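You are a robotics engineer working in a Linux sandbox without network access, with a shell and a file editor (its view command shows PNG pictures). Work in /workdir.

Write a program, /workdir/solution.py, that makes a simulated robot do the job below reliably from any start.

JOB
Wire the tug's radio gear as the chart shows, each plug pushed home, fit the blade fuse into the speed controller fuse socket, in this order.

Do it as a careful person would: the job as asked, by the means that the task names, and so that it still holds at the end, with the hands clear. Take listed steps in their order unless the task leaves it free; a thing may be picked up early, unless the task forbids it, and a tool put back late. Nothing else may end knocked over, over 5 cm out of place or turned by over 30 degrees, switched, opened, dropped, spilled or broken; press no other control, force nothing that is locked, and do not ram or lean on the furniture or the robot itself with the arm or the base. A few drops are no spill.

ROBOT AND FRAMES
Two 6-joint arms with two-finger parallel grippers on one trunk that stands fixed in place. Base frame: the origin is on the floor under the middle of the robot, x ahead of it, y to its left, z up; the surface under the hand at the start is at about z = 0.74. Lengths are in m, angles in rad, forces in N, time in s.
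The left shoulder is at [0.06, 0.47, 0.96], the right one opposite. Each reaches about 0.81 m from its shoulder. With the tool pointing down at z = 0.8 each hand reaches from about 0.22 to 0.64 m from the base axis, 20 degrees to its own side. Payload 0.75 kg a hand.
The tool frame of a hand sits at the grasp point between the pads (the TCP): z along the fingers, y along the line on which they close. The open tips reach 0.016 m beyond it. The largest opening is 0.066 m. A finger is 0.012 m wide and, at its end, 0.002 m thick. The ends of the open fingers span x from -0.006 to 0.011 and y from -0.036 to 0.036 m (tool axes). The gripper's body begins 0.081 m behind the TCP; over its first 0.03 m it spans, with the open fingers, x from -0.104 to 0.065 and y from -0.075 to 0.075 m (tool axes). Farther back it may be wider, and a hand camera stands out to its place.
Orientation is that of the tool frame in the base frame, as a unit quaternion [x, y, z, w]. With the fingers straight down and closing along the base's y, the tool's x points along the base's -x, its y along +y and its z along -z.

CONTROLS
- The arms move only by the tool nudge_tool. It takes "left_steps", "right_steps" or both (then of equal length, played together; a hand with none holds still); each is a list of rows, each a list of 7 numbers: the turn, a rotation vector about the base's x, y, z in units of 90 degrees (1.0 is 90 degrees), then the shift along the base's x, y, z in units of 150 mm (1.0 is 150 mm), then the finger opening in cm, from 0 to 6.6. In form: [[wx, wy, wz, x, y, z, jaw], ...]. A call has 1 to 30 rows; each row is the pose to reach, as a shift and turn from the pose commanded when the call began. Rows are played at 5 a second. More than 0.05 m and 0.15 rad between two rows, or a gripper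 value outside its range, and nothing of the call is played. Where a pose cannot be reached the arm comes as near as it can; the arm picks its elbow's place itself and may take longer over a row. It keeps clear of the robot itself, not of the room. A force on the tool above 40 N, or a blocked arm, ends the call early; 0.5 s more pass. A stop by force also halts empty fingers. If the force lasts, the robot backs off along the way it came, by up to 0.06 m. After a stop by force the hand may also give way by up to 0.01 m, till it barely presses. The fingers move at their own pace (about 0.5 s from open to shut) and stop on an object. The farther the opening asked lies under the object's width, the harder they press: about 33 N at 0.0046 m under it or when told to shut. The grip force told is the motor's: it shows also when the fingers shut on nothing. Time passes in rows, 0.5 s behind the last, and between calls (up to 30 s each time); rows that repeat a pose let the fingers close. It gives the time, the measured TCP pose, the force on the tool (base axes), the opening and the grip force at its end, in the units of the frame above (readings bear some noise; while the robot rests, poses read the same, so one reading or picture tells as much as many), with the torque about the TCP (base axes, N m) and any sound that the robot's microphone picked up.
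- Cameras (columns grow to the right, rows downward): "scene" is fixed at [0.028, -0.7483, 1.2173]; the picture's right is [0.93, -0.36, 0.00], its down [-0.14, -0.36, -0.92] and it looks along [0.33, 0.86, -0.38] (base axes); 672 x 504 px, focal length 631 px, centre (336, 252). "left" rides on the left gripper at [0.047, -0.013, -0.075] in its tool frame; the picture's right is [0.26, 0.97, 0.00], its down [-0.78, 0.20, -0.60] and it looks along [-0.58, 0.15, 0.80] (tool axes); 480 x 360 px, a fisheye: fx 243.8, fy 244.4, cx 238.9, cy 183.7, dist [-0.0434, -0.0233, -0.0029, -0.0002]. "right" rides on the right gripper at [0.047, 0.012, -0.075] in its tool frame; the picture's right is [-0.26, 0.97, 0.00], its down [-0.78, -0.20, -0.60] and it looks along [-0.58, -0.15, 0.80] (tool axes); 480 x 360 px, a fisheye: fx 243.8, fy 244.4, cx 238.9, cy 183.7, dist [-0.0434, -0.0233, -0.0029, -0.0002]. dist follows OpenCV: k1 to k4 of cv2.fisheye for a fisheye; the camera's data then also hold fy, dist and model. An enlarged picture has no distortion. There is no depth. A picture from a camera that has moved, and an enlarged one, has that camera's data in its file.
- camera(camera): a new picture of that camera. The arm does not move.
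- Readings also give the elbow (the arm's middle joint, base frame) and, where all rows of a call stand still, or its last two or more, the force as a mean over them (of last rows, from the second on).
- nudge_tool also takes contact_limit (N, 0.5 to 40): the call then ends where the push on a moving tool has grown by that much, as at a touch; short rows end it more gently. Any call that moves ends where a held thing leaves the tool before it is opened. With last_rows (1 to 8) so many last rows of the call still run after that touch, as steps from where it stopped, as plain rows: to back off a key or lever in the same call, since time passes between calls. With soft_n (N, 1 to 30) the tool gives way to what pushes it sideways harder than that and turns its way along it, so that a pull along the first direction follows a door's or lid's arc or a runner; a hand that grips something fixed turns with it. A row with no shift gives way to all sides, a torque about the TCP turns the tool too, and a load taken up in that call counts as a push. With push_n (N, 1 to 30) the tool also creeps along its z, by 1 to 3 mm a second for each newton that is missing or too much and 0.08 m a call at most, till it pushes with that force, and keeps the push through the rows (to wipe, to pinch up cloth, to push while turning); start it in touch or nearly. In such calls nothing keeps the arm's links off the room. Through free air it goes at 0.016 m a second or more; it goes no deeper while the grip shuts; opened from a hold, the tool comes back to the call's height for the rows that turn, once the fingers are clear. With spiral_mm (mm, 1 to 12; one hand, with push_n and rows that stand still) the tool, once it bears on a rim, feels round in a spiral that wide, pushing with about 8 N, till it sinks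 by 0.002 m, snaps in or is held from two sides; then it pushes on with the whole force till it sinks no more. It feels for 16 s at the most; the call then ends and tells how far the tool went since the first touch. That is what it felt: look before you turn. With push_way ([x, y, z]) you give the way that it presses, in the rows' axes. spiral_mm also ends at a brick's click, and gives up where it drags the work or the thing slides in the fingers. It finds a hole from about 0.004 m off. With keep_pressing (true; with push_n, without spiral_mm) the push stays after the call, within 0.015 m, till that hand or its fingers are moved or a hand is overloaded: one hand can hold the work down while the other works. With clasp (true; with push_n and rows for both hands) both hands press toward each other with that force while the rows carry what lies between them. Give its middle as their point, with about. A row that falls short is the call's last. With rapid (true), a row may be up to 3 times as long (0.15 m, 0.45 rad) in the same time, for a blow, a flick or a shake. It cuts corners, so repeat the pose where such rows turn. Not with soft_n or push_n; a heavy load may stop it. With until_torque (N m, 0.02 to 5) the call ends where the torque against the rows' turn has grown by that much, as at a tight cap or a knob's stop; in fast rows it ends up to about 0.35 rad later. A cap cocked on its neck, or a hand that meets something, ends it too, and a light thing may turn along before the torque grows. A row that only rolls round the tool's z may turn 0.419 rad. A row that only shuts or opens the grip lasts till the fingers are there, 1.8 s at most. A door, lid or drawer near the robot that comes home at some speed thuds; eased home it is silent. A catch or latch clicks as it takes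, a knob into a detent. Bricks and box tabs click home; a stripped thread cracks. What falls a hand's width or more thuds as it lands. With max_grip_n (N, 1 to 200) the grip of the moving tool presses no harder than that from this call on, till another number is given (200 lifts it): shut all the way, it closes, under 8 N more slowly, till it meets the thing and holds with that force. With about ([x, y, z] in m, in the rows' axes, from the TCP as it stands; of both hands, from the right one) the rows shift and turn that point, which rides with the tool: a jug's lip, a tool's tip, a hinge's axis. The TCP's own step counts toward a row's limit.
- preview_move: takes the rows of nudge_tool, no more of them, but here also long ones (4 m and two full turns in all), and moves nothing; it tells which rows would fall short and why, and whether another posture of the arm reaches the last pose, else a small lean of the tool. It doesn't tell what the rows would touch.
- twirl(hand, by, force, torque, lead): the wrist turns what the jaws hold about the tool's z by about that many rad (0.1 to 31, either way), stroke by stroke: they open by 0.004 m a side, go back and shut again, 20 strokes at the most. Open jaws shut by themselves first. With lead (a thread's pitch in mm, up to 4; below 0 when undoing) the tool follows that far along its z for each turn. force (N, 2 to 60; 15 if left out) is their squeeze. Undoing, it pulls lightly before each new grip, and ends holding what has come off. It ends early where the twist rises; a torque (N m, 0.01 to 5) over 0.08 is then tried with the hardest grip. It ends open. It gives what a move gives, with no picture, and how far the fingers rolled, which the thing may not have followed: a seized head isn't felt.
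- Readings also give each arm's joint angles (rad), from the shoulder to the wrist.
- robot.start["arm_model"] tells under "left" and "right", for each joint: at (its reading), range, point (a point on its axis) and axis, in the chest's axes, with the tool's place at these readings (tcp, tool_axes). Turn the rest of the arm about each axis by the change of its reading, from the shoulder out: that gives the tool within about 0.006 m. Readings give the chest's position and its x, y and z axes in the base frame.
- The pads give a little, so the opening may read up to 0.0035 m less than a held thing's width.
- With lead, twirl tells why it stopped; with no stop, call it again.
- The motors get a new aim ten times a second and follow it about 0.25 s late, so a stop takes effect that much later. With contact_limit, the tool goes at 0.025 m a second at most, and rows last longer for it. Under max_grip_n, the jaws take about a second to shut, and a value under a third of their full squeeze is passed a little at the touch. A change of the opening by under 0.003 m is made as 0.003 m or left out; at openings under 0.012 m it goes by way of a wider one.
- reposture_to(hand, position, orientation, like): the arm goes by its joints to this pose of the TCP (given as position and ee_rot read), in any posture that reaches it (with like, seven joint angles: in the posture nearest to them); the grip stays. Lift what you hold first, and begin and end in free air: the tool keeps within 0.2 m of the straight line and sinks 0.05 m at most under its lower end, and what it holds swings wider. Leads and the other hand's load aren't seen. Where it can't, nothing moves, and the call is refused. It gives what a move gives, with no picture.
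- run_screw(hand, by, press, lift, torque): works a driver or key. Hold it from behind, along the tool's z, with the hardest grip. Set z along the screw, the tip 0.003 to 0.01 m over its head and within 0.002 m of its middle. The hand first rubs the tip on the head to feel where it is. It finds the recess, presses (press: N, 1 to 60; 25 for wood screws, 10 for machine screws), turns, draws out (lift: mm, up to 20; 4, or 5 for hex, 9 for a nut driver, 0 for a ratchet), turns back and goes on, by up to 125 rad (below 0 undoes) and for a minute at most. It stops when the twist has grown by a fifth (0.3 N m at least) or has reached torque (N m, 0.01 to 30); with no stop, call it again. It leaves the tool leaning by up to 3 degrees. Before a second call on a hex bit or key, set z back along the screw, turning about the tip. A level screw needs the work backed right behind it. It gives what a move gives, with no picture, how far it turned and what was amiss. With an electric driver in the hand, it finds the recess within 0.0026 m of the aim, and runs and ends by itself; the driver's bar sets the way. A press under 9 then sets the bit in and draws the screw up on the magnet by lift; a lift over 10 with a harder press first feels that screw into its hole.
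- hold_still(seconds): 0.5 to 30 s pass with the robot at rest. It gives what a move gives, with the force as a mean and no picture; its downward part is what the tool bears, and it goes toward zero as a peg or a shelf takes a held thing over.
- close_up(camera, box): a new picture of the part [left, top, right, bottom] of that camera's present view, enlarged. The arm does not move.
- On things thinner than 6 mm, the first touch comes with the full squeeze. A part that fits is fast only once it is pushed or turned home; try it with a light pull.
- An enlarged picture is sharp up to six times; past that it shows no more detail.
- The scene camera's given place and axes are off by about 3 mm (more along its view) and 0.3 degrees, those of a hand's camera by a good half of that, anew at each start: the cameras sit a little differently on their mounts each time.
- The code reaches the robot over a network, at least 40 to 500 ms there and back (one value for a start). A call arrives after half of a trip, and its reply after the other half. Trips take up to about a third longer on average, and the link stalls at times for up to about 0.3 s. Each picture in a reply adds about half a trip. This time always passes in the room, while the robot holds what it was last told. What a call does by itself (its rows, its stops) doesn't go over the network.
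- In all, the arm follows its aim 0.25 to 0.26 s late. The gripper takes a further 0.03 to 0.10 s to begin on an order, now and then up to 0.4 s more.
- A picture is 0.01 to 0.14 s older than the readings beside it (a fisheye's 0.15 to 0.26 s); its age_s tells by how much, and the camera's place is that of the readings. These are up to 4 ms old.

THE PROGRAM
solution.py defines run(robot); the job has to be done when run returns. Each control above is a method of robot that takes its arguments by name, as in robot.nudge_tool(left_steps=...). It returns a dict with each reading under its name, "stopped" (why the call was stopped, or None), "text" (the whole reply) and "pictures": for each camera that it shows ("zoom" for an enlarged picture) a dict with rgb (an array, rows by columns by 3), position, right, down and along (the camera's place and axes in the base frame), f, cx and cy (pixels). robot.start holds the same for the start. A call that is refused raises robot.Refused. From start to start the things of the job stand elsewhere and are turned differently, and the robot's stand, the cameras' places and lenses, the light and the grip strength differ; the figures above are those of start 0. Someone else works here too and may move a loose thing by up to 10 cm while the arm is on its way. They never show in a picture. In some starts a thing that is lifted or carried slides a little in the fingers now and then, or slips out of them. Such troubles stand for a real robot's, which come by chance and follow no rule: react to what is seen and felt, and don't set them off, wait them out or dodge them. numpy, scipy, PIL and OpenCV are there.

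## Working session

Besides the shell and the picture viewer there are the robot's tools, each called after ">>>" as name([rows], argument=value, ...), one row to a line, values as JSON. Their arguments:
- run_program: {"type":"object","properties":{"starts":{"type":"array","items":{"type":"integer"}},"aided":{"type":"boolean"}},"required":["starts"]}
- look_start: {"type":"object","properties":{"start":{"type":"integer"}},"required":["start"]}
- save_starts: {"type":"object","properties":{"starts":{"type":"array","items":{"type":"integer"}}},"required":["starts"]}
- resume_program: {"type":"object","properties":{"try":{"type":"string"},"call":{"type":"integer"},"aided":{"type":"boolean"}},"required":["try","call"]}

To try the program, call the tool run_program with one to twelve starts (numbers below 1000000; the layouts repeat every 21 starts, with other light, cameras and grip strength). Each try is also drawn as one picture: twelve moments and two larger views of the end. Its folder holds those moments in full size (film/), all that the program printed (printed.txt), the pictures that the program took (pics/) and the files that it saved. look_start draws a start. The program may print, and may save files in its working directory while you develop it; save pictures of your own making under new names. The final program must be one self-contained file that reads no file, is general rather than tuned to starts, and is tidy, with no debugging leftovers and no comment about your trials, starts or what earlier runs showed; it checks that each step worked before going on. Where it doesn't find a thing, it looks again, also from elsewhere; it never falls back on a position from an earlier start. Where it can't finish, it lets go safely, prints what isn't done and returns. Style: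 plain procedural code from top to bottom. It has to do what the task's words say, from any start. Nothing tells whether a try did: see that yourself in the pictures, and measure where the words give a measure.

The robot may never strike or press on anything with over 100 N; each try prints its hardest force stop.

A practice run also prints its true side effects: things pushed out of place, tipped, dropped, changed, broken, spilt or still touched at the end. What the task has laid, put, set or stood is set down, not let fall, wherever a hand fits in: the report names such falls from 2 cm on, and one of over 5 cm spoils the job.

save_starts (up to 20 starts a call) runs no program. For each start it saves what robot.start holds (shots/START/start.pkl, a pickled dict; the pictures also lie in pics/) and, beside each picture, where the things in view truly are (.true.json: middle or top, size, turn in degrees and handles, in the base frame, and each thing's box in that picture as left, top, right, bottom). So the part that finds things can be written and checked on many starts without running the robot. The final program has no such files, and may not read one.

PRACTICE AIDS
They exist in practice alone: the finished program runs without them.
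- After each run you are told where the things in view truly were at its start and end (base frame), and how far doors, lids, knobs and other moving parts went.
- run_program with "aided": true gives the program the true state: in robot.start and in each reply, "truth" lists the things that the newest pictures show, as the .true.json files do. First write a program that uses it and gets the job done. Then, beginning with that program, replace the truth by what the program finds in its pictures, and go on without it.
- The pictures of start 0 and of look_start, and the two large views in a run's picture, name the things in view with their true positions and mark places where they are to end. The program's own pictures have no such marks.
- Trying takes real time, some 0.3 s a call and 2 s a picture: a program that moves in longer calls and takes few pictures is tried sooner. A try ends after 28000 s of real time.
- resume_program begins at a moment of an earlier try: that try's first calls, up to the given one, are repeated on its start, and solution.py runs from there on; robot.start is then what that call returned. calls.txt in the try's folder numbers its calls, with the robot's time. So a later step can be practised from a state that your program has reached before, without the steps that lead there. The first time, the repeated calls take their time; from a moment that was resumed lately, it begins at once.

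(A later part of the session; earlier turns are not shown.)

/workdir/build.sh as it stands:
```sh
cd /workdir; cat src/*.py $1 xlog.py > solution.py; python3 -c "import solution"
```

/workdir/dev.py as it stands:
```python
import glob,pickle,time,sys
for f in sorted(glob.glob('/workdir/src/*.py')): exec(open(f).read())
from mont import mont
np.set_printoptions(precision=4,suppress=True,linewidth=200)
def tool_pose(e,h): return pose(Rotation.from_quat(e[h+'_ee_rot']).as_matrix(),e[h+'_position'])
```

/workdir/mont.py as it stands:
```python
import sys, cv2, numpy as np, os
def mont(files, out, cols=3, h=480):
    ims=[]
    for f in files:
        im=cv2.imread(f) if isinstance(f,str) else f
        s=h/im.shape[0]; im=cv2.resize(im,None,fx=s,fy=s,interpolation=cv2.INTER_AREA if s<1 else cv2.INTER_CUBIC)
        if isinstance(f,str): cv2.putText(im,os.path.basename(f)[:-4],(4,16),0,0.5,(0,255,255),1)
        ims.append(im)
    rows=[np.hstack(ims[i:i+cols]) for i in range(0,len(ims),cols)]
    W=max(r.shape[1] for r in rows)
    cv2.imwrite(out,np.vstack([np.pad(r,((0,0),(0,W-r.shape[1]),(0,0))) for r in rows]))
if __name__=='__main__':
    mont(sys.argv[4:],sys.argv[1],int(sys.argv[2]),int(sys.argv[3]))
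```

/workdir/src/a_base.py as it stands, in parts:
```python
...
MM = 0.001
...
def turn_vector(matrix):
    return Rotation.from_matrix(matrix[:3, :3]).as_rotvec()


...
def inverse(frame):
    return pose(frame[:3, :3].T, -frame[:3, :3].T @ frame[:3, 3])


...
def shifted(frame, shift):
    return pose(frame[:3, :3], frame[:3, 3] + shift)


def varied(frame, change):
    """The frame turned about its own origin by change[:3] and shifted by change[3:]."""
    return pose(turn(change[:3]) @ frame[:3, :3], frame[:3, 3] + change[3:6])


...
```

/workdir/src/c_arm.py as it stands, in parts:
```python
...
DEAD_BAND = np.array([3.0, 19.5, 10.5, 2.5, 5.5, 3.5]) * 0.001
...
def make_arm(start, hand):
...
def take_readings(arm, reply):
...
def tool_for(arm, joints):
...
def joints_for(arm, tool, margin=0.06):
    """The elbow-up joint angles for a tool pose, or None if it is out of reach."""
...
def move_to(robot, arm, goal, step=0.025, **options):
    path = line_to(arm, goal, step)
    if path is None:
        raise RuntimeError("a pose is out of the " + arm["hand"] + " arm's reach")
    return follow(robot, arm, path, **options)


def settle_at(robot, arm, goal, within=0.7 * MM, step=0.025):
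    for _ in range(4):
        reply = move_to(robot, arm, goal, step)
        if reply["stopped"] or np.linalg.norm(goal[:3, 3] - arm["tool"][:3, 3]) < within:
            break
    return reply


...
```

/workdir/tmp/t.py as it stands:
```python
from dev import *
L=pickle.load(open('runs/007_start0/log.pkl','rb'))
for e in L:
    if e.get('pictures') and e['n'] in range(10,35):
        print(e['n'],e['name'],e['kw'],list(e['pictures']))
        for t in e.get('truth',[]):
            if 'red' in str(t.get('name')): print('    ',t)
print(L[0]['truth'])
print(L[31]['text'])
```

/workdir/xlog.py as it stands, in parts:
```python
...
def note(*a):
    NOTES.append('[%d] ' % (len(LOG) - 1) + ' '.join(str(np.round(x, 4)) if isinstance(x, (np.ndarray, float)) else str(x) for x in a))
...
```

```bash
cd /workdir && echo $PYTHONPATH; cat > py <<'E'
#!/bin/bash
cd /workdir; PYTHONPATH=/workdir:$PYTHONPATH exec python3 "$@"
E
chmod +x py; ./py tmp/t.py | cut -c1-420
```

```text
11 close_up {'camera': 'left', 'box': [150, 60, 330, 240]} ['zoom']
     {'name': 'red lead', 'centre': [0.445, 0.166, 0.743], 'corners': [[0.413, 0.271, 0.747], [0.477, 0.06, 0.747], [0.477, 0.06, 0.747], [0.413, 0.271, 0.747]], 'top_z': 0.747}
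     {'name': 'red plug', 'centre': [0.407, 0.292, 0.747], 'size': [0.015, 0.015, 0.048], 'yaw': 14.0, 'tilt': 90, 'foot_top_z': [0.74, 0.755]}
     {'name': 'red plug', 'centre': [0.483, 0.04, 0.747], 'size': [0.015, 0.015, 0.048], 'yaw': -3.0, 'tilt': 90, 'foot_top_z': [0.74, 0.755]}
13 close_up {'camera': 'left', 'box': [150, 60, 330, 240]} ['zoom']
     {'name': 'red lead', 'centre': [0.445, 0.166, 0.743], 'corners': [[0.413, 0.271, 0.747], [0.477, 0.06, 0.747], [0.477, 0.06, 0.747], [0.413, 0.271, 0.747]], 'top_z': 0.747}
     {'name': 'red plug', 'centre': [0.407, 0.292, 0.747], 'size': [0.015, 0.015, 0.048], 'yaw': 14.0, 'tilt': 90, 'foot_top_z': [0.74, 0.755]}
     {'name': 'red plug', 'centre': [0.483, 0.04, 0.747], 'size': [0.015, 0.015, 0.048], 'yaw': -3.0, 'tilt': 90, 'foot_top_z': [0.74, 0.755]}
14 close_up {'camera': 'scene', 'box': [300, 237, 352, 276]} ['zoom']
     {'name': 'red lead', 'centre': [0.445, 0.166, 0.743], 'corners': [[0.413, 0.271, 0.747], [0.477, 0.06, 0.747], [0.477, 0.06, 0.747], [0.413, 0.271, 0.747]], 'top_z': 0.747}
     {'name': 'red plug', 'centre': [0.407, 0.292, 0.747], 'size': [0.015, 0.015, 0.048], 'yaw': 14.0, 'tilt': 90, 'foot_top_z': [0.74, 0.755]}
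     {'name': 'red plug', 'centre': [0.483, 0.04, 0.747], 'size': [0.015, 0.015, 0.048], 'yaw': -3.0, 'tilt': 90, 'foot_top_z': [0.74, 0.755]}
16 close_up {'camera': 'left', 'box': [150, 60, 330, 240]} ['zoom']
     {'name': 'red lead', 'centre': [0.445, 0.165, 0.744], 'corners': [[0.415, 0.271, 0.749], [0.476, 0.06, 0.747], [0.476, 0.06, 0.747], [0.415, 0.271, 0.749]], 'top_z': 0.749}
     {'name': 'red plug', 'centre': [0.41, 0.292, 0.749], 'size': [0.015, 0.015, 0.048], 'yaw': -160.0, 'tilt': 91, 'foot_top_z': [0.74, 0.758]}
     {'name': 'red plug', 'centre': [0.482, 0.039, 0.747], 'size': [0.015, 0.015, 0.048], 'yaw': 16.0, 'tilt': 90, 'foot_top_z': [0.739, 0.756]}
18 close_up {'camera': 'left', 'box': [170, 110, 310, 250]} ['zoom']
     {'name': 'red lead', 'centre': [0.442, 0.17, 0.769], 'corners': [[0.415, 0.271, 0.804], [0.473, 0.068, 0.747], [0.473, 0.068, 0.747], [0.415, 0.271, 0.804]], 'top_z': 0.804}
     {'name': 'red plug', 'centre': [0.41, 0.292, 0.804], 'size': [0.015, 0.015, 0.048], 'yaw': -159.0, 'tilt': 91, 'foot_top_z': [0.795, 0.813]}
     {'name': 'red plug', 'centre': [0.48, 0.048, 0.748], 'size': [0.015, 0.015, 0.048], 'yaw': 19.0, 'tilt': 90, 'foot_top_z': [0.739, 0.756]}
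23 camera {'camera': 'left'} ['left']
     {'name': 'red lead', 'centre': [0.405, 0.115, 0.753], 'corners': [[0.375, 0.16, 0.757], [0.463, 0.036, 0.747], [0.463, 0.036, 0.747], [0.424, 0.179, 0.779]], 'top_z': 0.779}
     {'name': 'red plug', 'centre': [0.445, 0.179, 0.78], 'size': [0.015, 0.015, 0.048], 'yaw': 109.0, 'tilt': 93, 'foot_top_z': [0.77, 0.79]}
     {'name': 'red plug', 'centre': [0.481, 0.023, 0.748], 'size': [0.015, 0.015, 0.048], 'yaw': 56.0, 'tilt': 90, 'foot_top_z': [0.737, 0.758]}
24 close_up {'camera': 'left', 'box': [170, 110, 310, 250]} ['zoom']
     {'name': 'red lead', 'centre': [0.405, 0.115, 0.753], 'corners': [[0.375, 0.16, 0.757], [0.463, 0.036, 0.747], [0.463, 0.036, 0.747], [0.424, 0.179, 0.779]], 'top_z': 0.779}
     {'name': 'red plug', 'centre': [0.445, 0.179, 0.78], 'size': [0.015, 0.015, 0.048], 'yaw': 110.0, 'tilt': 93, 'foot_top_z': [0.77, 0.79]}
     {'name': 'red plug', 'centre': [0.481, 0.023, 0.748], 'size': [0.015, 0.015, 0.048], 'yaw': 56.0, 'tilt': 90, 'foot_top_z': [0.737, 0.758]}
25 close_up {'camera': 'left', 'box': [100, 40, 380, 300]} ['zoom']
     {'name': 'red lead', 'centre': [0.405, 0.115, 0.753], 'corners': [[0.375, 0.16, 0.757], [0.463, 0.036, 0.747], [0.463, 0.036, 0.747], [0.424, 0.179, 0.779]], 'top_z': 0.779}
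     {'name': 'red plug', 'centre': [0.445, 0.179, 0.78], 'size': [0.015, 0.015, 0.048], 'yaw': 110.0, 'tilt': 93, 'foot_top_z': [0.77, 0.79]}
     {'name': 'red plug', 'centre': [0.481, 0.023, 0.748], 'size': [0.015, 0.015, 0.048], 'yaw': 56.0, 'tilt': 90, 'foot_top_z': [0.737, 0.758]}
30 camera {'camera': 'left'} ['left']
     {'name': 'red lead', 'centre': [0.421, 0.121, 0.755], 'corners': [[0.402, 0.167, 0.759], [0.456, 0.041, 0.747], [0.463, 0.036, 0.747], [0.459, 0.18, 0.781]], 'top_z': 0.781}
     {'name': 'red plug', 'centre': [0.481, 0.18, 0.782], 'size': [0.015, 0.015, 0.048], 'yaw': 110.0, 'tilt': 93, 'foot_top_z': [0.772, 0.792]}
     {'name': 'red plug', 'centre': [0.481, 0.024, 0.748], 'size': [0.015, 0.015, 0.048], 'yaw': 56.0, 'tilt': 90, 'foot_top_z': [0.737, 0.758]}
31 close_up {'camera': 'left', 'box': [170, 110, 310, 250]} ['zoom']
     {'name': 'red lead', 'centre': [0.421, 0.121, 0.755], 'corners': [[0.402, 0.167, 0.759], [0.456, 0.041, 0.747], [0.463, 0.036, 0.747], [0.459, 0.18, 0.781]], 'top_z': 0.781}
     {'name': 'red plug', 'centre': [0.481, 0.18, 0.782], 'size': [0.015, 0.015, 0.048], 'yaw': 110.0, 'tilt': 93, 'foot_top_z': [0.772, 0.792]}
     {'name': 'red plug', 'centre': [0.481, 0.024, 0.748], 'size': [0.015, 0.015, 0.048], 'yaw': 56.0, 'tilt': 90, 'foot_top_z': [0.737, 0.758]}
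32 close_up {'camera': 'left', 'box': [100, 40, 380, 300]} ['zoom']
     {'name': 'red lead', 'centre': [0.421, 0.121, 0.755], 'corners': [[0.402, 0.167, 0.759], [0.456, 0.041, 0.747], [0.463, 0.036, 0.747], [0.459, 0.18, 0.781]], 'top_z': 0.781}
     {'name': 'red plug', 'centre': [0.481, 0.18, 0.782], 'size': [0.015, 0.015, 0.048], 'yaw': 110.0, 'tilt': 93, 'foot_top_z': [0.772, 0.792]}
     {'name': 'red plug', 'centre': [0.481, 0.024, 0.748], 'size': [0.015, 0.015, 0.048], 'yaw': 56.0, 'tilt': 90, 'foot_top_z': [0.737, 0.758]}
33 close_up {'camera': 'scene', 'box': [346, 228, 414, 279]} ['zoom']
     {'name': 'red lead', 'centre': [0.421, 0.121, 0.755], 'corners': [[0.402, 0.167, 0.759], [0.456, 0.041, 0.747], [0.463, 0.036, 0.747], [0.459, 0.18, 0.781]], 'top_z': 0.781}
     {'name': 'red plug', 'centre': [0.481, 0.18, 0.782], 'size': [0.015, 0.015, 0.048], 'yaw': 110.0, 'tilt': 93, 'foot_top_z': [0.772, 0.792]}
     {'name': 'red plug', 'centre': [0.481, 0.024, 0.748], 'size': [0.015, 0.015, 0.048], 'yaw': 56.0, 'tilt': 90, 'foot_top_z': [0.737, 0.758]}
[{'name': 'red lead', 'centre': [0.445, 0.166, 0.743], 'corners': [[0.413, 0.271, 0.747], [0.477, 0.06, 0.747], [0.477, 0.06, 0.747], [0.413, 0.271, 0.747]], 'top_z': 0.747}, {'name': 'red plug', 'centre': [0.407, 0.292, 0.747], 'size': [0.015, 0.015, 0.048], 'yaw': 14.0, 'tilt': 90, 'foot_top_z': [0.74, 0.755]}, {'name': 'red plug', 'centre': [0.483, 0.04, 0.747], 'size': [0.015, 0.015, 0.048], 'yaw': -3.0, 'tilt': 
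3.20 times; it has an f, cx and cy of its own
```

```bash
cd /workdir && sed -n 25,36p runs/007_start0/calls.txt | cut -c1-160 && cat > tmp/t.py <<'E'
from dev import *
L=pickle.load(open('runs/007_start0/log.pkl','rb'))
print(L[29].keys()); print(L[29]['text']); print(L[0]['arm_model'])
E
./py tmp/t.py
```

```text
25 42.5 s close_up
26 44.7 s nudge_tool
27 46.6 s nudge_tool
28 48.6 s nudge_tool
29 50.5 s nudge_tool
30 50.6 s camera
31 50.9 s close_up
32 51.2 s close_up
33 51.5 s close_up
34 54.0 s nudge_tool
35 58.2 s nudge_tool
36 60.5 s nudge_tool
dict_keys(['stopped', 'text', 'time_s', 'left_position', 'left_ee_rot', 'left_ft_force', 'left_torque', 'left_opening', 'left_gripper_force', 'left_joint angles', 'left_elbow', 'right_position', 'right_ee_rot', 'right_ft_force', 'right_torque', 'right_opening', 'right_gripper_force', 'right_joint angles', 'right_elbow', "left joints allow a turn about the tool's z of", 'chest position', 'chest axes', 'truth', 'pictures', 'name', 'kw', 'n'])
time_s: 50.5
left_position: [0.4738, 0.1821, 0.7905]
left_ee_rot: [-0.004, 0.986, 0.018, 0.166]
left_ft_force: [2.6, -3.3, -1.5]
left_torque: [0.09, 0.01, 0.01]
left_opening: 0.0135
left_gripper_force: 32.7
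left_joint angles: [0.703, 0.627, 0.0, 1.627, -0.386, 0.691, 0.986]
left_elbow: [0.2311, 0.325, 1.1681]
right_position: [0.1994, -0.3998, 1.1072]
right_ee_rot: [0.001, 1.0, 0.009, 0.005]
right_ft_force: [-0.2, -1.6, 0.1]
right_torque: [0.01, 0.02, -0.02]
right_opening: 0.0659
right_gripper_force: 0.1
right_joint angles: [0.452, -0.663, 0.0, 1.986, 0.01, 1.805, 0.456]
right_elbow: [-0.0639, -0.53, 1.2331]
left joints allow a turn about the tool's z of: [4.014, -2.094]
chest position: [0.0, -0.0, 0.9601]
chest axes: [[1.0, 0.0, 0.0], [0.0, 1.0, 0.0], [0.0, 0.0, 1.0]]
{'left': {'at': [0.87092, 0.11764, 0.0, 1.25454, -0.00052, 1.78093, 0.87144], 'range': [[-3.05433, 3.05433], [-1.81514, 1.22173], [0.0, 0.0], [0.03491, 3.10669], [-3.05433, 3.05433], [-1.8326, 2.19911], [-3.05433, 3.05433]], 'point': [[0.06, 0.47, -0.048], [0.06, 0.47, 0.0], [0.06, 0.47, 0.0], [0.1208, 0.3978, 0.2909], [0.2471, 0.2478, 0.3304], [0.3102, 0.1728, 0.3501], [0.3095, 0.1738, 0.2454]], 'axis': [[0.0, 0.0, -1.0], [0.7649, 0.6441, 0.0], [0.0, 0.0, 0.0], [0.7649, 0.6441, 0.0], [-0.6314, 0.7499, -0.1972], [0.7649, 0.6442, 0.0006], [0.007, -0.0093, 0.9999]], 'slides': [False, False, False, False, False, False, False], 'tcp': [0.3089, 0.1747, 0.1504], 'tool_axes': [[-1.0, -0.0015, 0.0062], [-0.0014, 1.0, 0.0093], [-0.0063, 0.0093, -0.9999]]}, 'right': {'at': [0.91246, 0.32812, 0.0, 1.34355, 0.00122, 1.48039, 0.91281], 'range': [[-3.05433, 3.05433], [-1.81514, 1.22173], [0.0, 0.0], [0.03491, 3.10669], [-3.05433, 3.05433], [-1.8326, 2.19911], [-3.05433, 3.05433]], 'point': [[0.06, -0.47, -0.0481], [0.06, -0.47, 0.0], [0.06, -0.47, 0.0], [0.1536, -0.3489, 0.2648], [0.2754, -0.1915, 0.2447], [0.3362, -0.1128, 0.2346], [0.3355, -0.1136, 0.1298]], 'axis': [[0.0, 0.0, 1.0], [-0.791, 0.6118, 0.0], [0.0, 0.0, 0.0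], [-0.791, 0.6118, 0.0], [0.6087, 0.787, -0.1007], [-0.791, 0.6119, 0.0013], [-0.0074, -0.0074, -0.9999]], 'slides': [False, False, False, False, False, False, False], 'tcp': [0.3348, -0.1143, 0.0349], 'tool_axes': [[-1.0, 0.0013, 0.0066], [0.0012, 1.0, -0.0074], [-0.0066, -0.0074, -1.0]]}}
```

```bash
cd /workdir && cat > tmp/t.py <<'E'
from dev import *
L=pickle.load(open('runs/007_start0/log.pkl','rb'))
a=make_arm(L[0],'left'); cmd=a['tool'].copy()
def jac(a,q):
    T=tool_for(a,q); J=np.zeros((6,6))
    for i in range(6):
        U=tool_for(a,q+1e-5*np.eye(6)[i]); J[:,i]=np.r_[U[:3,3]-T[:3,3],turn_vector(U@inverse(T))]/1e-5
    return J
D=[];Tq=[]
for e in L[1:]:
    if e['name']=='nudge_tool' and 'left_steps' in e['kw']:
        r=np.array(e['kw']['left_steps'][-1]); cmd=varied(cmd,np.r_[r[:3]*np.pi/2,r[3:6]*0.15])
        take_readings(a,e); q=a['joints']; aim=joints_for(a,cmd,-1)
        tq=jac(a,q).T@np.r_[e['left_ft_force'],e['left_torque']]
        D.append(aim-q);Tq.append(tq); print(e['n'],np.round((aim-q)*1e3,1),np.round(tq,2),e['left_ft_force'])
D=np.array(D);Tq=np.array(Tq)
for i in range(6): print(i,np.polyfit(D[:,i],Tq[:,i],1),np.corrcoef(D[:,i],Tq[:,i])[0,1])
E
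./py tmp/t.py
```

```text
2 [  2.4  -1.2 -24.4  -1.1  12.8   6.8] [ 0.08  0.87  1.29 -0.06  0.45 -0.03] [-2.8, 2.5, -1.5]
4 [  2.8  -1.5 -22.7  -2.5  10.    7.7] [-0.19  1.35  2.    0.02  0.84 -0.  ] [-3.7, 4.0, -2.0]
5 [ -8.4 -24.8  -0.6  11.   -9.1  -5.5] [ 0.53 -0.15 -3.88 -0.04 -2.93  0.03] [10.5, -7.0, -4.1]
6 [ -6.1  -5.3 -11.   13.4 -14.6  -7.9] [-0.21  1.3   2.54  0.17  1.05 -0.  ] [-5.7, 3.7, -1.6]
7 [ -7.1  -5.6 -13.5  16.5 -13.2 -11.9] [0.25 1.26 2.17 0.37 0.79 0.02] [-5.3, 2.1, -1.1]
8 [ -6.3  -5.2  -9.2  13.9 -14.6  -6.2] [-0.01  0.24 -0.28 -0.14 -0.13 -0.04] [1.5, -0.7, -0.8]
9 [ -8.2  -9.5  -9.2  17.1 -12.3 -12.3] [ 0.28  0.1  -0.9  -0.05 -0.79 -0.04] [2.2, -1.7, -1.9]
10 [ -7.6  -4.5 -12.6  17.1 -10.5  -8.8] [-0.04  0.3  -0.17 -0.1  -0.06 -0.02] [1.3, -0.6, -0.8]
12 [ -8.2   8.1  -9.3  17.2 -24.8 -19.4] [-0.08 -1.77  1.86  0.1   1.79  0.07] [-7.8, 4.3, 8.0]
15 [ -8.1   8.1  -9.2  18.1 -20.5 -15.7] [ 0.17 -1.35  0.4   0.03  0.94  0.03] [-2.8, 0.9, 5.1]
17 [ -7.3  -4.5  -6.   17.4 -14.1  -8.2] [ 0.05  0.19 -0.73 -0.14 -0.57 -0.04] [2.5, -1.3, -1.4]
19 [  4.5  -5.7 -25.6  -1.2  18.5   3.9] [ 0.    1.45  0.5   0.04 -0.29 -0.  ] [0.5, -0.2, -3.9]
20 [  2.7   5.6 -28.7   2.6  18.6  -1.5] [-0.29  1.13  2.01  0.1   0.75 -0.04] [-3.4, 3.6, -1.1]
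21 [  2.4   2.6 -26.9   1.8  11.7   1. ] [0.04 0.11 0.32 0.12 0.29 0.06] [-0.7, 0.1, 0.4]
22 [  1.4   0.9 -26.3   5.4  16.5  -6.4] [-0.11  1.64  0.9   0.12 -0.1   0.01] [0.0, 0.5, -3.9]
26 [  1.2   2.  -30.8  -4.   13.5   8. ] [-0.3   1.23  2.07  0.1   1.01 -0.01] [-3.6, 3.2, -0.7]
27 [  2.4   1.3 -23.4   2.2  19.4  -0.3] [-0.74 -0.07 -0.35 -0.15 -0.29  0.03] [1.6, 0.8, -0.6]
28 [  2.4   0.5 -28.8   2.7  19.3   1.8] [ 0.16  0.34 -0.19  0.02 -0.32 -0.02] [0.8, -0.8, -1.3]
29 [  3.1   1.6 -25.6   0.4  18.1  -1.9] [ 0.61  0.12 -1.07 -0.01 -0.7  -0.02] [2.6, -3.3, -1.5]
34 [  3.6   0.  -22.3  -0.8  12.1   3.6] [-0.75  0.82  0.84 -0.06  0.3  -0.  ] [0.1, 2.0, -1.5]
35 [ -6.5  -6.9 -13.6  17.6 -12.4  -8.8] [-0.75  1.21  3.35  0.16  1.6   0.01] [-7.7, 6.2, 0.0]
36 [ -9.4  -2.5 -10.3  19.1 -11.6 -16.8] [ 0.14 -1.25 -0.84 -0.14 -0.3  -0.01] [0.3, -0.3, 2.1]
37 [-11.1  -0.3 -13.9   9.8 -16.2 -11.5] [ 1.91 -2.6  -2.27  0.45 -0.33 -0.01] [1.2, -6.1, 5.1]
38 [-8.4 -9.9 -9.8 17.2 -9.7 -9.8] [ 0.37  0.26 -0.9   0.04 -0.56 -0.01] [3.0, -2.7, -1.2]
39 [ -8.5  -9.7  -9.6  17.2  -6.1 -10.2] [ 0.37 -0.29 -1.9  -0.02 -1.11  0.06] [4.9, -3.8, -0.9]
40 [ -6.9 -11.9  -1.5  17.4 -22.8 -10.6] [ 0.09  0.46 -0.42 -0.06 -0.35 -0.01] [1.3, -2.4, -1.3]
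41 [ -6.4 -10.9   1.6  18.7 -22.8 -19.3] [-0.1  -0.13 -0.95 -0.13 -0.46 -0.  ] [2.0, -2.8, -0.6]
42 [ -6.7 -12.2   0.7  18.8 -24.6 -17.5] [ 0.22  0.43 -0.37  0.02 -0.26 -0.03] [0.9, -2.3, -1.4]
43 [ -6.4 -12.3  -0.9  18.9 -14.5 -13.9] [ 0.11 -0.47 -2.46  0.06 -1.7   0.02] [3.5, -6.3, -2.4]
44 [ -7.3 -13.4   0.1  19.  -16.7 -12.5] [ 0.27 -0.   -1.15 -0.03 -0.94 -0.02] [1.4, -3.3, -1.9]
46 [ -7.2   0.6  -6.   19.9 -31.6 -21.4] [0.32 0.21 3.63 0.1  2.31 0.04] [-7.0, 10.0, 4.6]
49 [ -7.5   1.2  -7.6  21.8 -20.4 -18.7] [ 0.24 -0.03  0.9   0.02  0.8  -0.02] [-1.8, 2.0, 1.8]
51 [ -6.7  -6.2  -3.   19.  -21.4 -15.5] [-0.31  1.31  1.93 -0.24  0.72 -0.04] [-1.7, 4.4, -1.8]
53 [ -0.7  18.3 -31.5  -5.6   9.7   1.7] [0.32 0.28 2.32 0.33 1.62 0.09] [-6.2, 3.6, 2.6]
54 [  0.4  -5.8 -25.5  -0.7  11.5   4.4] [-0.47  1.94  2.14 -0.03  0.61  0.  ] [-2.8, 3.5, -3.1]
55 [  2.5   4.6 -25.8  -3.9  21.5   7.6] [ 0.34 -1.22 -2.9  -0.1  -1.34 -0.02] [6.0, -5.5, 0.3]
56 [  2.4   0.2 -25.9   1.5  14.2   1.9] [-0.29 -0.17 -1.26 -0.05 -0.58  0.08] [3.8, -2.4, -0.7]
57 [  2.4  -4.  -24.1   1.2  12.   -2. ] [-0.43  1.42  1.86  0.16  0.62  0.1 ] [-2.8, 3.1, -2.0]
61 [  4.9  -4.4 -24.   -6.5   8.4  11.4] [-0.01  1.63  1.75  0.19  0.68  0.01] [-2.6, 1.8, -2.1]
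62 [  3.5  -2.8 -24.8  -2.1  21.5   6. ] [ 0.56 -0.5  -2.01 -0.06 -1.26 -0.05] [4.5, -4.4, -1.2]
63 [  3.6  -4.  -26.5  -2.2  14.4   8.3] [ 0.47  1.42  2.33  0.26  0.92 -0.02] [-5.6, 2.9, -1.3]
64 [  2.9  -4.9 -22.3  -1.3  16.2   0.9] [ 0.05 -0.47 -2.65 -0.13 -1.58  0.02] [7.3, -5.3, -1.8]
69 [  3.   -0.2 -20.8   0.1  11.8   4.6] [-0.35  0.25 -0.26 -0.16 -0.18 -0.01] [1.7, -0.4, -0.8]
70 [ -3.    5.5 -10.8  21.1 -14.5  -8.6] [-0.12  1.21  4.45 -0.08  2.51 -0.08] [-6.9, 12.2, 1.5]
71 [ -5.1 -14.7  -2.8  18.4 -22.7  -9.3] [-0.18  2.08  3.47 -0.1   1.42 -0.01] [-4.3, 8.0, -2.2]
72 [ -5.4  -9.1  -7.5  20.6 -21.1 -13.8] [ 0.35  2.21  3.91  0.05  1.7  -0.08] [-5.8, 8.4, -1.0]
73 [ -7.   -9.7  -6.4  17.3 -22.9 -13.5] [ 0.76 -1.31 -1.01  0.2  -0.24  0.01] [-0.8, -2.0, 2.3]
74 [ -7.2 -14.3  -0.7  19.6 -19.  -14.7] [-0.37  0.15 -1.12 -0.09 -0.76  0.03] [3.0, -3.5, -1.2]
0 [-28.7974  -0.022 ] -0.33047033960125005
1 [-21.1736   0.2796] -0.1495789461102303
2 [-28.8611  -0.039 ] -0.15047443242830372
3 [-2.3302  0.0439] -0.15361929388788562
4 [-12.9235   0.0753] -0.20000324413423054
5 [0.2091 0.0016] 0.048597884463243896
```

```bash
cd /workdir && cat > x3.py <<'E'
def fake_arm(st,hand):
    s=1 if hand=='left' else -1
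    arm={"hand": hand, "side": -s, "shoulder": np.array([0.06,0.47*s,0.9601]), "limits": np.array([[-3.05433, 3.05433], [-1.81514, 1.22173], [0.03491, 3.10669], [-3.05433, 3.05433], [-1.8326, 2.19911], [-3.05433, 3.05433]]),
      "lengths": np.array([0.3058,0.3,0.1997]), "bend": np.arctan2(np.hypot(0.0608,0.0722),0.2909)-0.11764, "band": DEAD_BAND.copy(), "lead": np.zeros(6), "way": np.zeros(6), "jaw": 0.0}
    take_readings(arm,st); return arm
def plug(robot,sc,P):
    r=robot.close_up(camera='scene',box=[346, 228, 414, 279])
    t=min([t for t in r['truth'] if t['name'].endswith('plug')],key=lambda t:np.linalg.norm(np.array(t['centre'])-P))
    return np.round((np.array(t['centre'])-P)/MM),t['tilt']
def main(robot):
    st=robot.start; L=fake_arm(st,'left'); T0=L['tool'].copy(); P=np.array([0.501,0.18,0.782])
    for dy,dz in ((0,0),(0,2),(2,0),(0,-2),(-3,0)):
        T=shifted(T0,np.array([0,dy,dz])*MM); settle_at(robot,L,T); note('at',dy,dz,(L['tool']-T0)[:3,3]/MM,plug(robot,None,P))
        for x in (12,17,22,27,32):
            goal=shifted(T,X*x*MM)
            if x==12: r=move_to(robot,L,goal,step=0.004); 
            else: r=robot.nudge_tool(left_steps=[[0,0,0,d/150,0,0,0] for d in (2.5,5,5,5)]); take_readings(L,r)
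            note('  push',x,(L['tool']-T0)[:3,3]/MM,r['left_ft_force'],plug(robot,None,P))
        robot.close_up(camera='left',box=[170,110,310,250])
        for k in range(4):
            r=robot.nudge_tool(left_steps=[[0,0,0,-d/150,0,0,0] for d in (4,8,8,8)]); take_readings(L,r)
            note('  pull',(L['tool']-T0)[:3,3]/MM,r['left_ft_force'],plug(robot,None,P))
E
cat xcommon.py x3.py > tmp/x.py; ./build.sh tmp/x.py
```

```text
bash: ./build.sh: Permission denied
```

>>> resume_program(try="007_start0", call=29, aided=true)

```text
start 0: the program ran to its end; ended at 51 s after 0 calls; force stops 0; side effects: rg red lead a is still touched; picture: runs/008_start0/film.png
truly, at the start (base frame, m): red lead middle [0.445, 0.166, 0.743]; red plug middle [0.407, 0.292, 0.747], turned 14.0 degrees; red plug middle [0.483, 0.04, 0.747], turned -3.0 degrees; yellow lead middle [0.265, 0.017, 0.743]; yellow plug middle [0.269, 0.199, 0.747], turned -8.0 degrees; yellow plug middle [0.261, -0.164, 0.747], turned -5.0 degrees; blue lead middle [0.448, -0.134, 0.743]; blue plug middle [0.421, 0.013, 0.746], turned -169.0 degrees; blue plug middle [0.474, -0.28, 0.746], turned 10.0 degrees; green lead middle [0.304, -0.076, 0.743]; green plug middle [0.282, 0.101, 0.746], turned 7.0 degrees; green plug middle [0.327, -0.254, 0.746], turned -172.0 degrees; blade fuse middle [0.345, 0.21, 0.744], turned 31.0 degrees; propeller nozzle middle [0.315, -0.41, 0.758], turned -90.0 degrees; new propeller middle [0.455, -0.4, 0.757], turned -90.0 degrees
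truly, at the end (base frame, m): red lead middle [0.421, 0.121, 0.755]; red plug middle [0.481, 0.18, 0.782], turned 110.0 degrees; red plug middle [0.481, 0.024, 0.748], turned 56.0 degrees; yellow lead middle [0.265, 0.017, 0.743]; yellow plug middle [0.269, 0.199, 0.747], turned -8.0 degrees; yellow plug middle [0.261, -0.164, 0.747], turned -5.0 degrees; blue lead middle [0.448, -0.134, 0.743]; blue plug middle [0.421, 0.013, 0.746], turned -169.0 degrees; blue plug middle [0.474, -0.28, 0.746], turned 10.0 degrees; green lead middle [0.304, -0.076, 0.743]; green plug middle [0.282, 0.101, 0.746], turned 7.0 degrees; green plug middle [0.327, -0.254, 0.746], turned -172.0 degrees; blade fuse middle [0.345, 0.21, 0.744], turned 31.0 degrees; wiring chart middle [0.754, 0.063, 0.873], turned -87.0 degrees; propeller nozzle middle [0.315, -0.41, 0.758], turned -90.0 degrees; spinner nut middle [0.285, -0.54, 0.752], turned -90.0 degrees
Traceback (most recent call last):
  File "solution.py", line 472, in run
    main(Rec(robot))
    ~~~~^^^^^^^^^^^^
  File "solution.py", line 427, in main
    st=robot.start; L,R=arms(st); sc=st['pictures']['scene']
                                     ~~~~~~~~~~~~~~^^^^^^^^^
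KeyError: 'scene'
```

```bash
cd /workdir && chmod +x build.sh && ./build.sh tmp/x.py && grep -c fake_arm solution.py
```

```text
2
```

>>> resume_program(try="007_start0", call=29, aided=true)

```text
start 0: the program ran to its end; ended at 169 s after 117 calls; force stops 0; side effects: rg red lead a is still touched; picture: runs/009_start0/film.png
truly, at the start (base frame, m): red lead middle [0.445, 0.166, 0.743]; red plug middle [0.407, 0.292, 0.747], turned 14.0 degrees; red plug middle [0.483, 0.04, 0.747], turned -3.0 degrees; yellow lead middle [0.265, 0.017, 0.743]; yellow plug middle [0.269, 0.199, 0.747], turned -8.0 degrees; yellow plug middle [0.261, -0.164, 0.747], turned -5.0 degrees; blue lead middle [0.448, -0.134, 0.743]; blue plug middle [0.421, 0.013, 0.746], turned -169.0 degrees; blue plug middle [0.474, -0.28, 0.746], turned 10.0 degrees; green lead middle [0.304, -0.076, 0.743]; green plug middle [0.282, 0.101, 0.746], turned 7.0 degrees; green plug middle [0.327, -0.254, 0.746], turned -172.0 degrees; blade fuse middle [0.345, 0.21, 0.744], turned 31.0 degrees; propeller nozzle middle [0.315, -0.41, 0.758], turned -90.0 degrees; new propeller middle [0.455, -0.4, 0.757], turned -90.0 degrees
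truly, at the end (base frame, m): red lead middle [0.43, 0.103, 0.747]; red plug middle [0.473, 0.18, 0.781], turned 151.0 degrees; red plug middle [0.48, -0.004, 0.748], turned 52.0 degrees; yellow lead middle [0.265, 0.017, 0.743]; yellow plug middle [0.269, 0.199, 0.747], turned -8.0 degrees; yellow plug middle [0.261, -0.164, 0.747], turned -5.0 degrees; blue lead middle [0.448, -0.134, 0.743]; blue plug middle [0.421, 0.013, 0.746], turned -169.0 degrees; blue plug middle [0.474, -0.28, 0.746], turned 10.0 degrees; green lead middle [0.304, -0.076, 0.743]; green plug middle [0.282, 0.101, 0.746], turned 7.0 degrees; green plug middle [0.327, -0.254, 0.746], turned -172.0 degrees; blade fuse middle [0.345, 0.21, 0.744], turned 31.0 degrees; speed controller fuse socket middle [0.555, 0.035, 0.802], turned 90.0 degrees; wiring chart middle [0.754, 0.063, 0.873], turned -87.0 degrees; propeller nozzle middle [0.315, -0.41, 0.758], turned -90.0 degrees
```

```bash
cd /workdir && cat $(ls -d runs/* | tail -1)/notes.txt
```

```text
[2] at 0 0 [0.  0.1 0. ] (array([-20.,   0.,   0.]), 93)
[4]   push 12 [11.  -0.2 -1. ] [2.1, -3.0, -0.6] (array([-9.,  0., -1.]), 93)
[6]   push 17 [11.4 -0.1 -0.9] [-13.7, 7.9, -0.5] (array([-9.,  0., -1.]), 93)
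[8]   push 22 [14.3 -0.6 -1. ] [-20.4, 12.3, 0.6] (array([-6.,  0., -1.]), 93)
[10]   push 27 [15.5 -1.3 -1. ] [-27.9, 13.5, 5.1] (array([-5., -1., -1.]), 93)
[12]   push 32 [16.2 -1.8 -2.6] [-34.3, 17.2, 6.4] (array([-5., -1., -2.]), 96)
[15]   pull [16.5 -1.7 -4.5] [-2.0, -3.7, 3.8] (array([-5., -1., -4.]), 100)
[17]   pull [16.2 -1.1 -5.2] [12.6, -9.7, -2.9] (array([-5., -1., -4.]), 101)
[19]   pull [ 9.3  0.9 -5.9] [9.4, -6.2, -5.9] (array([-11.,   1.,  -5.]), 99)
[21]   pull [ -1.    2.4 -10.2] [11.7, -9.4, -6.1] (array([-22.,   2., -10.]), 98)
[26] at 0 2 [-1.7  2.2  0. ] (array([-22.,   2.,   0.]), 99)
[28]   push 12 [11.1 -1.2  1.5] [0.4, -1.6, 0.3] (array([-9., -1.,  2.]), 99)
[30]   push 17 [11.3 -2.2  2.6] [-16.9, 10.4, 0.9] (array([-9., -2.,  3.]), 99)
[32]   push 22 [12.  -3.7  2.2] [-26.2, 13.0, 3.1] (array([-9., -3.,  3.]), 99)
[34]   push 27 [13.3 -4.4 -1.4] [-29.5, 13.8, 3.0] (array([-9., -4.,  1.]), 106)
[36]   push 32 [15.3 -4.8 -5.1] [-32.5, 14.7, 0.7] (array([-7., -4., -2.]), 115)
[39]   pull [16.2 -4.2 -6.3] [-1.2, -7.3, -2.7] (array([-7., -4., -3.]), 118)
[41]   pull [15.8 -1.1 -7. ] [11.7, -10.7, -4.7] (array([-7., -1., -4.]), 120)
[43]   pull [10.3  1.5 -6.1] [12.2, -9.5, -4.7] (array([-13.,   2.,  -3.]), 120)
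[45]   pull [ 1.9  1.6 -5.3] [11.9, -9.4, -6.0] (array([-21.,   2.,  -2.]), 120)
[50] at 2 0 [ 0.9  2.5 -1.7] (array([-22.,   2.,   2.]), 120)
[52]   push 12 [10.1  1.7 -0.1] [-2.9, 0.7, -1.1] (array([-13.,   2.,   3.]), 120)
[54]   push 17 [15.6  0.6  4.5] [-8.4, 7.5, 0.4] (array([-7.,  1.,  8.]), 120)
[56]   push 22 [16.3 -1.   4.5] [-19.4, 10.7, 3.3] (array([-7., -1.,  8.]), 120)
[58]   push 27 [17.8 -1.7  2.4] [-21.1, 11.0, 2.3] (array([-6., -1.,  6.]), 124)
[60]   push 32 [20.7 -2.1 -1.2] [-23.9, 11.8, 0.2] (array([-4., -2.,  4.]), 133)
[63]   pull [21.1 -1.6 -2.6] [5.0, -8.0, -1.1] (array([-4., -2.,  3.]), 135)
[65]   pull [15.5  3.5 -8.1] [12.2, -9.5, -4.3] (array([-9.,  4., -3.]), 134)
[67]   pull [ 8.1  3.4 -6.6] [11.5, -8.9, -6.2] (array([-17.,   3.,  -1.]), 134)
[69]   pull [ 1.8  3.7 -5.4] [13.3, -10.2, -5.0] (array([-23.,   4.,   0.]), 135)
[74] at 0 -2 [ 1.4 -1.3 -1.6] (array([-23.,  -1.,   3.]), 135)
[76]   push 12 [10.5  1.4 -3.1] [-4.9, 3.6, -0.1] (array([-14.,   1.,   2.]), 135)
[78]   push 17 [15.   0.5  0. ] [-9.0, 6.2, 0.8] (array([-10.,   1.,   5.]), 135)
[80]   push 22 [21.3 -0.6  4.4] [-12.2, 8.9, 1.5] (array([-3.,  0., 10.]), 136)
[82]   push 27 [21.7 -1.9  2.1] [-16.0, 9.4, 2.3] (array([-3., -2.,  7.]), 136)
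[84]   push 32 [24.7 -2.1 -1.1] [-18.8, 9.9, 1.4] (array([-1., -2.,  5.]), 143)
[87]   pull [24.3 -0.5 -3.5] [7.7, -7.0, -0.5] (array([-2.,  0.,  2.]), 144)
[89]   pull [ 16.1   3.6 -11.5] [11.8, -9.6, -5.0] (array([-10.,   4.,  -6.]), 144)
[91]   pull [  8.    3.7 -11.1] [11.3, -9.4, -4.9] (array([-18.,   4.,  -5.]), 144)
[93]   pull [ 0.9  3.5 -9.8] [12.0, -8.5, -4.0] (array([-25.,   3.,  -4.]), 144)
[98] at -3 0 [ 1.7 -4.9  0. ] (array([-24.,  -5.,   6.]), 145)
[100]   push 12 [ 9.5 -2.4  0.2] [-2.6, 0.7, -0.6] (array([-16.,  -3.,   6.]), 144)
[102]   push 17 [14.5 -3.4  3.9] [-9.9, 7.5, 0.7] (array([-11.,  -3.,  10.]), 145)
[104]   push 22 [20.3 -4.2  7.2] [-11.5, 8.0, 1.0] (array([-6., -4., 13.]), 145)
[106]   push 27 [25.5 -4.   7.5] [-12.6, 8.6, 1.0] (array([ 0., -4., 14.]), 145)
[108]   push 32 [27.1 -5.9  5.7] [-16.4, 9.6, 3.0] (array([ 1., -6., 12.]), 148)
[111]   pull [24.5 -3.   1.3] [7.2, -6.8, -0.9] (array([-2., -3.,  8.]), 148)
[113]   pull [15.2 -0.4 -6.8] [11.7, -8.8, -4.6] (array([-11.,   0.,   0.]), 147)
[115]   pull [ 6.2 -0.4 -7.8] [12.0, -8.7, -5.9] (array([-20.,  -1.,  -1.]), 147)
[117]   pull [-1.5 -0.1 -7.6] [12.2, -9.7, -5.8] (array([-28.,   0.,  -1.]), 147)
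real 167 s
```

```bash
cd /workdir && cat > tmp/t.py <<'E'
from dev import *
L=pickle.load(open('runs/009_start0/log.pkl','rb'))
ims=[]
for n in (2,4,6,8,10,12,13,15,17):
    im=L[n]['pictures']['zoom']['rgb'][:,:,::-1].copy(); cv2.putText(im,str(n),(5,25),0,0.8,(0,255,255),2); ims.append(im)
mont(ims,'tmp/m.png',3,440)
E
./py tmp/t.py
```

```text
(no output)
```

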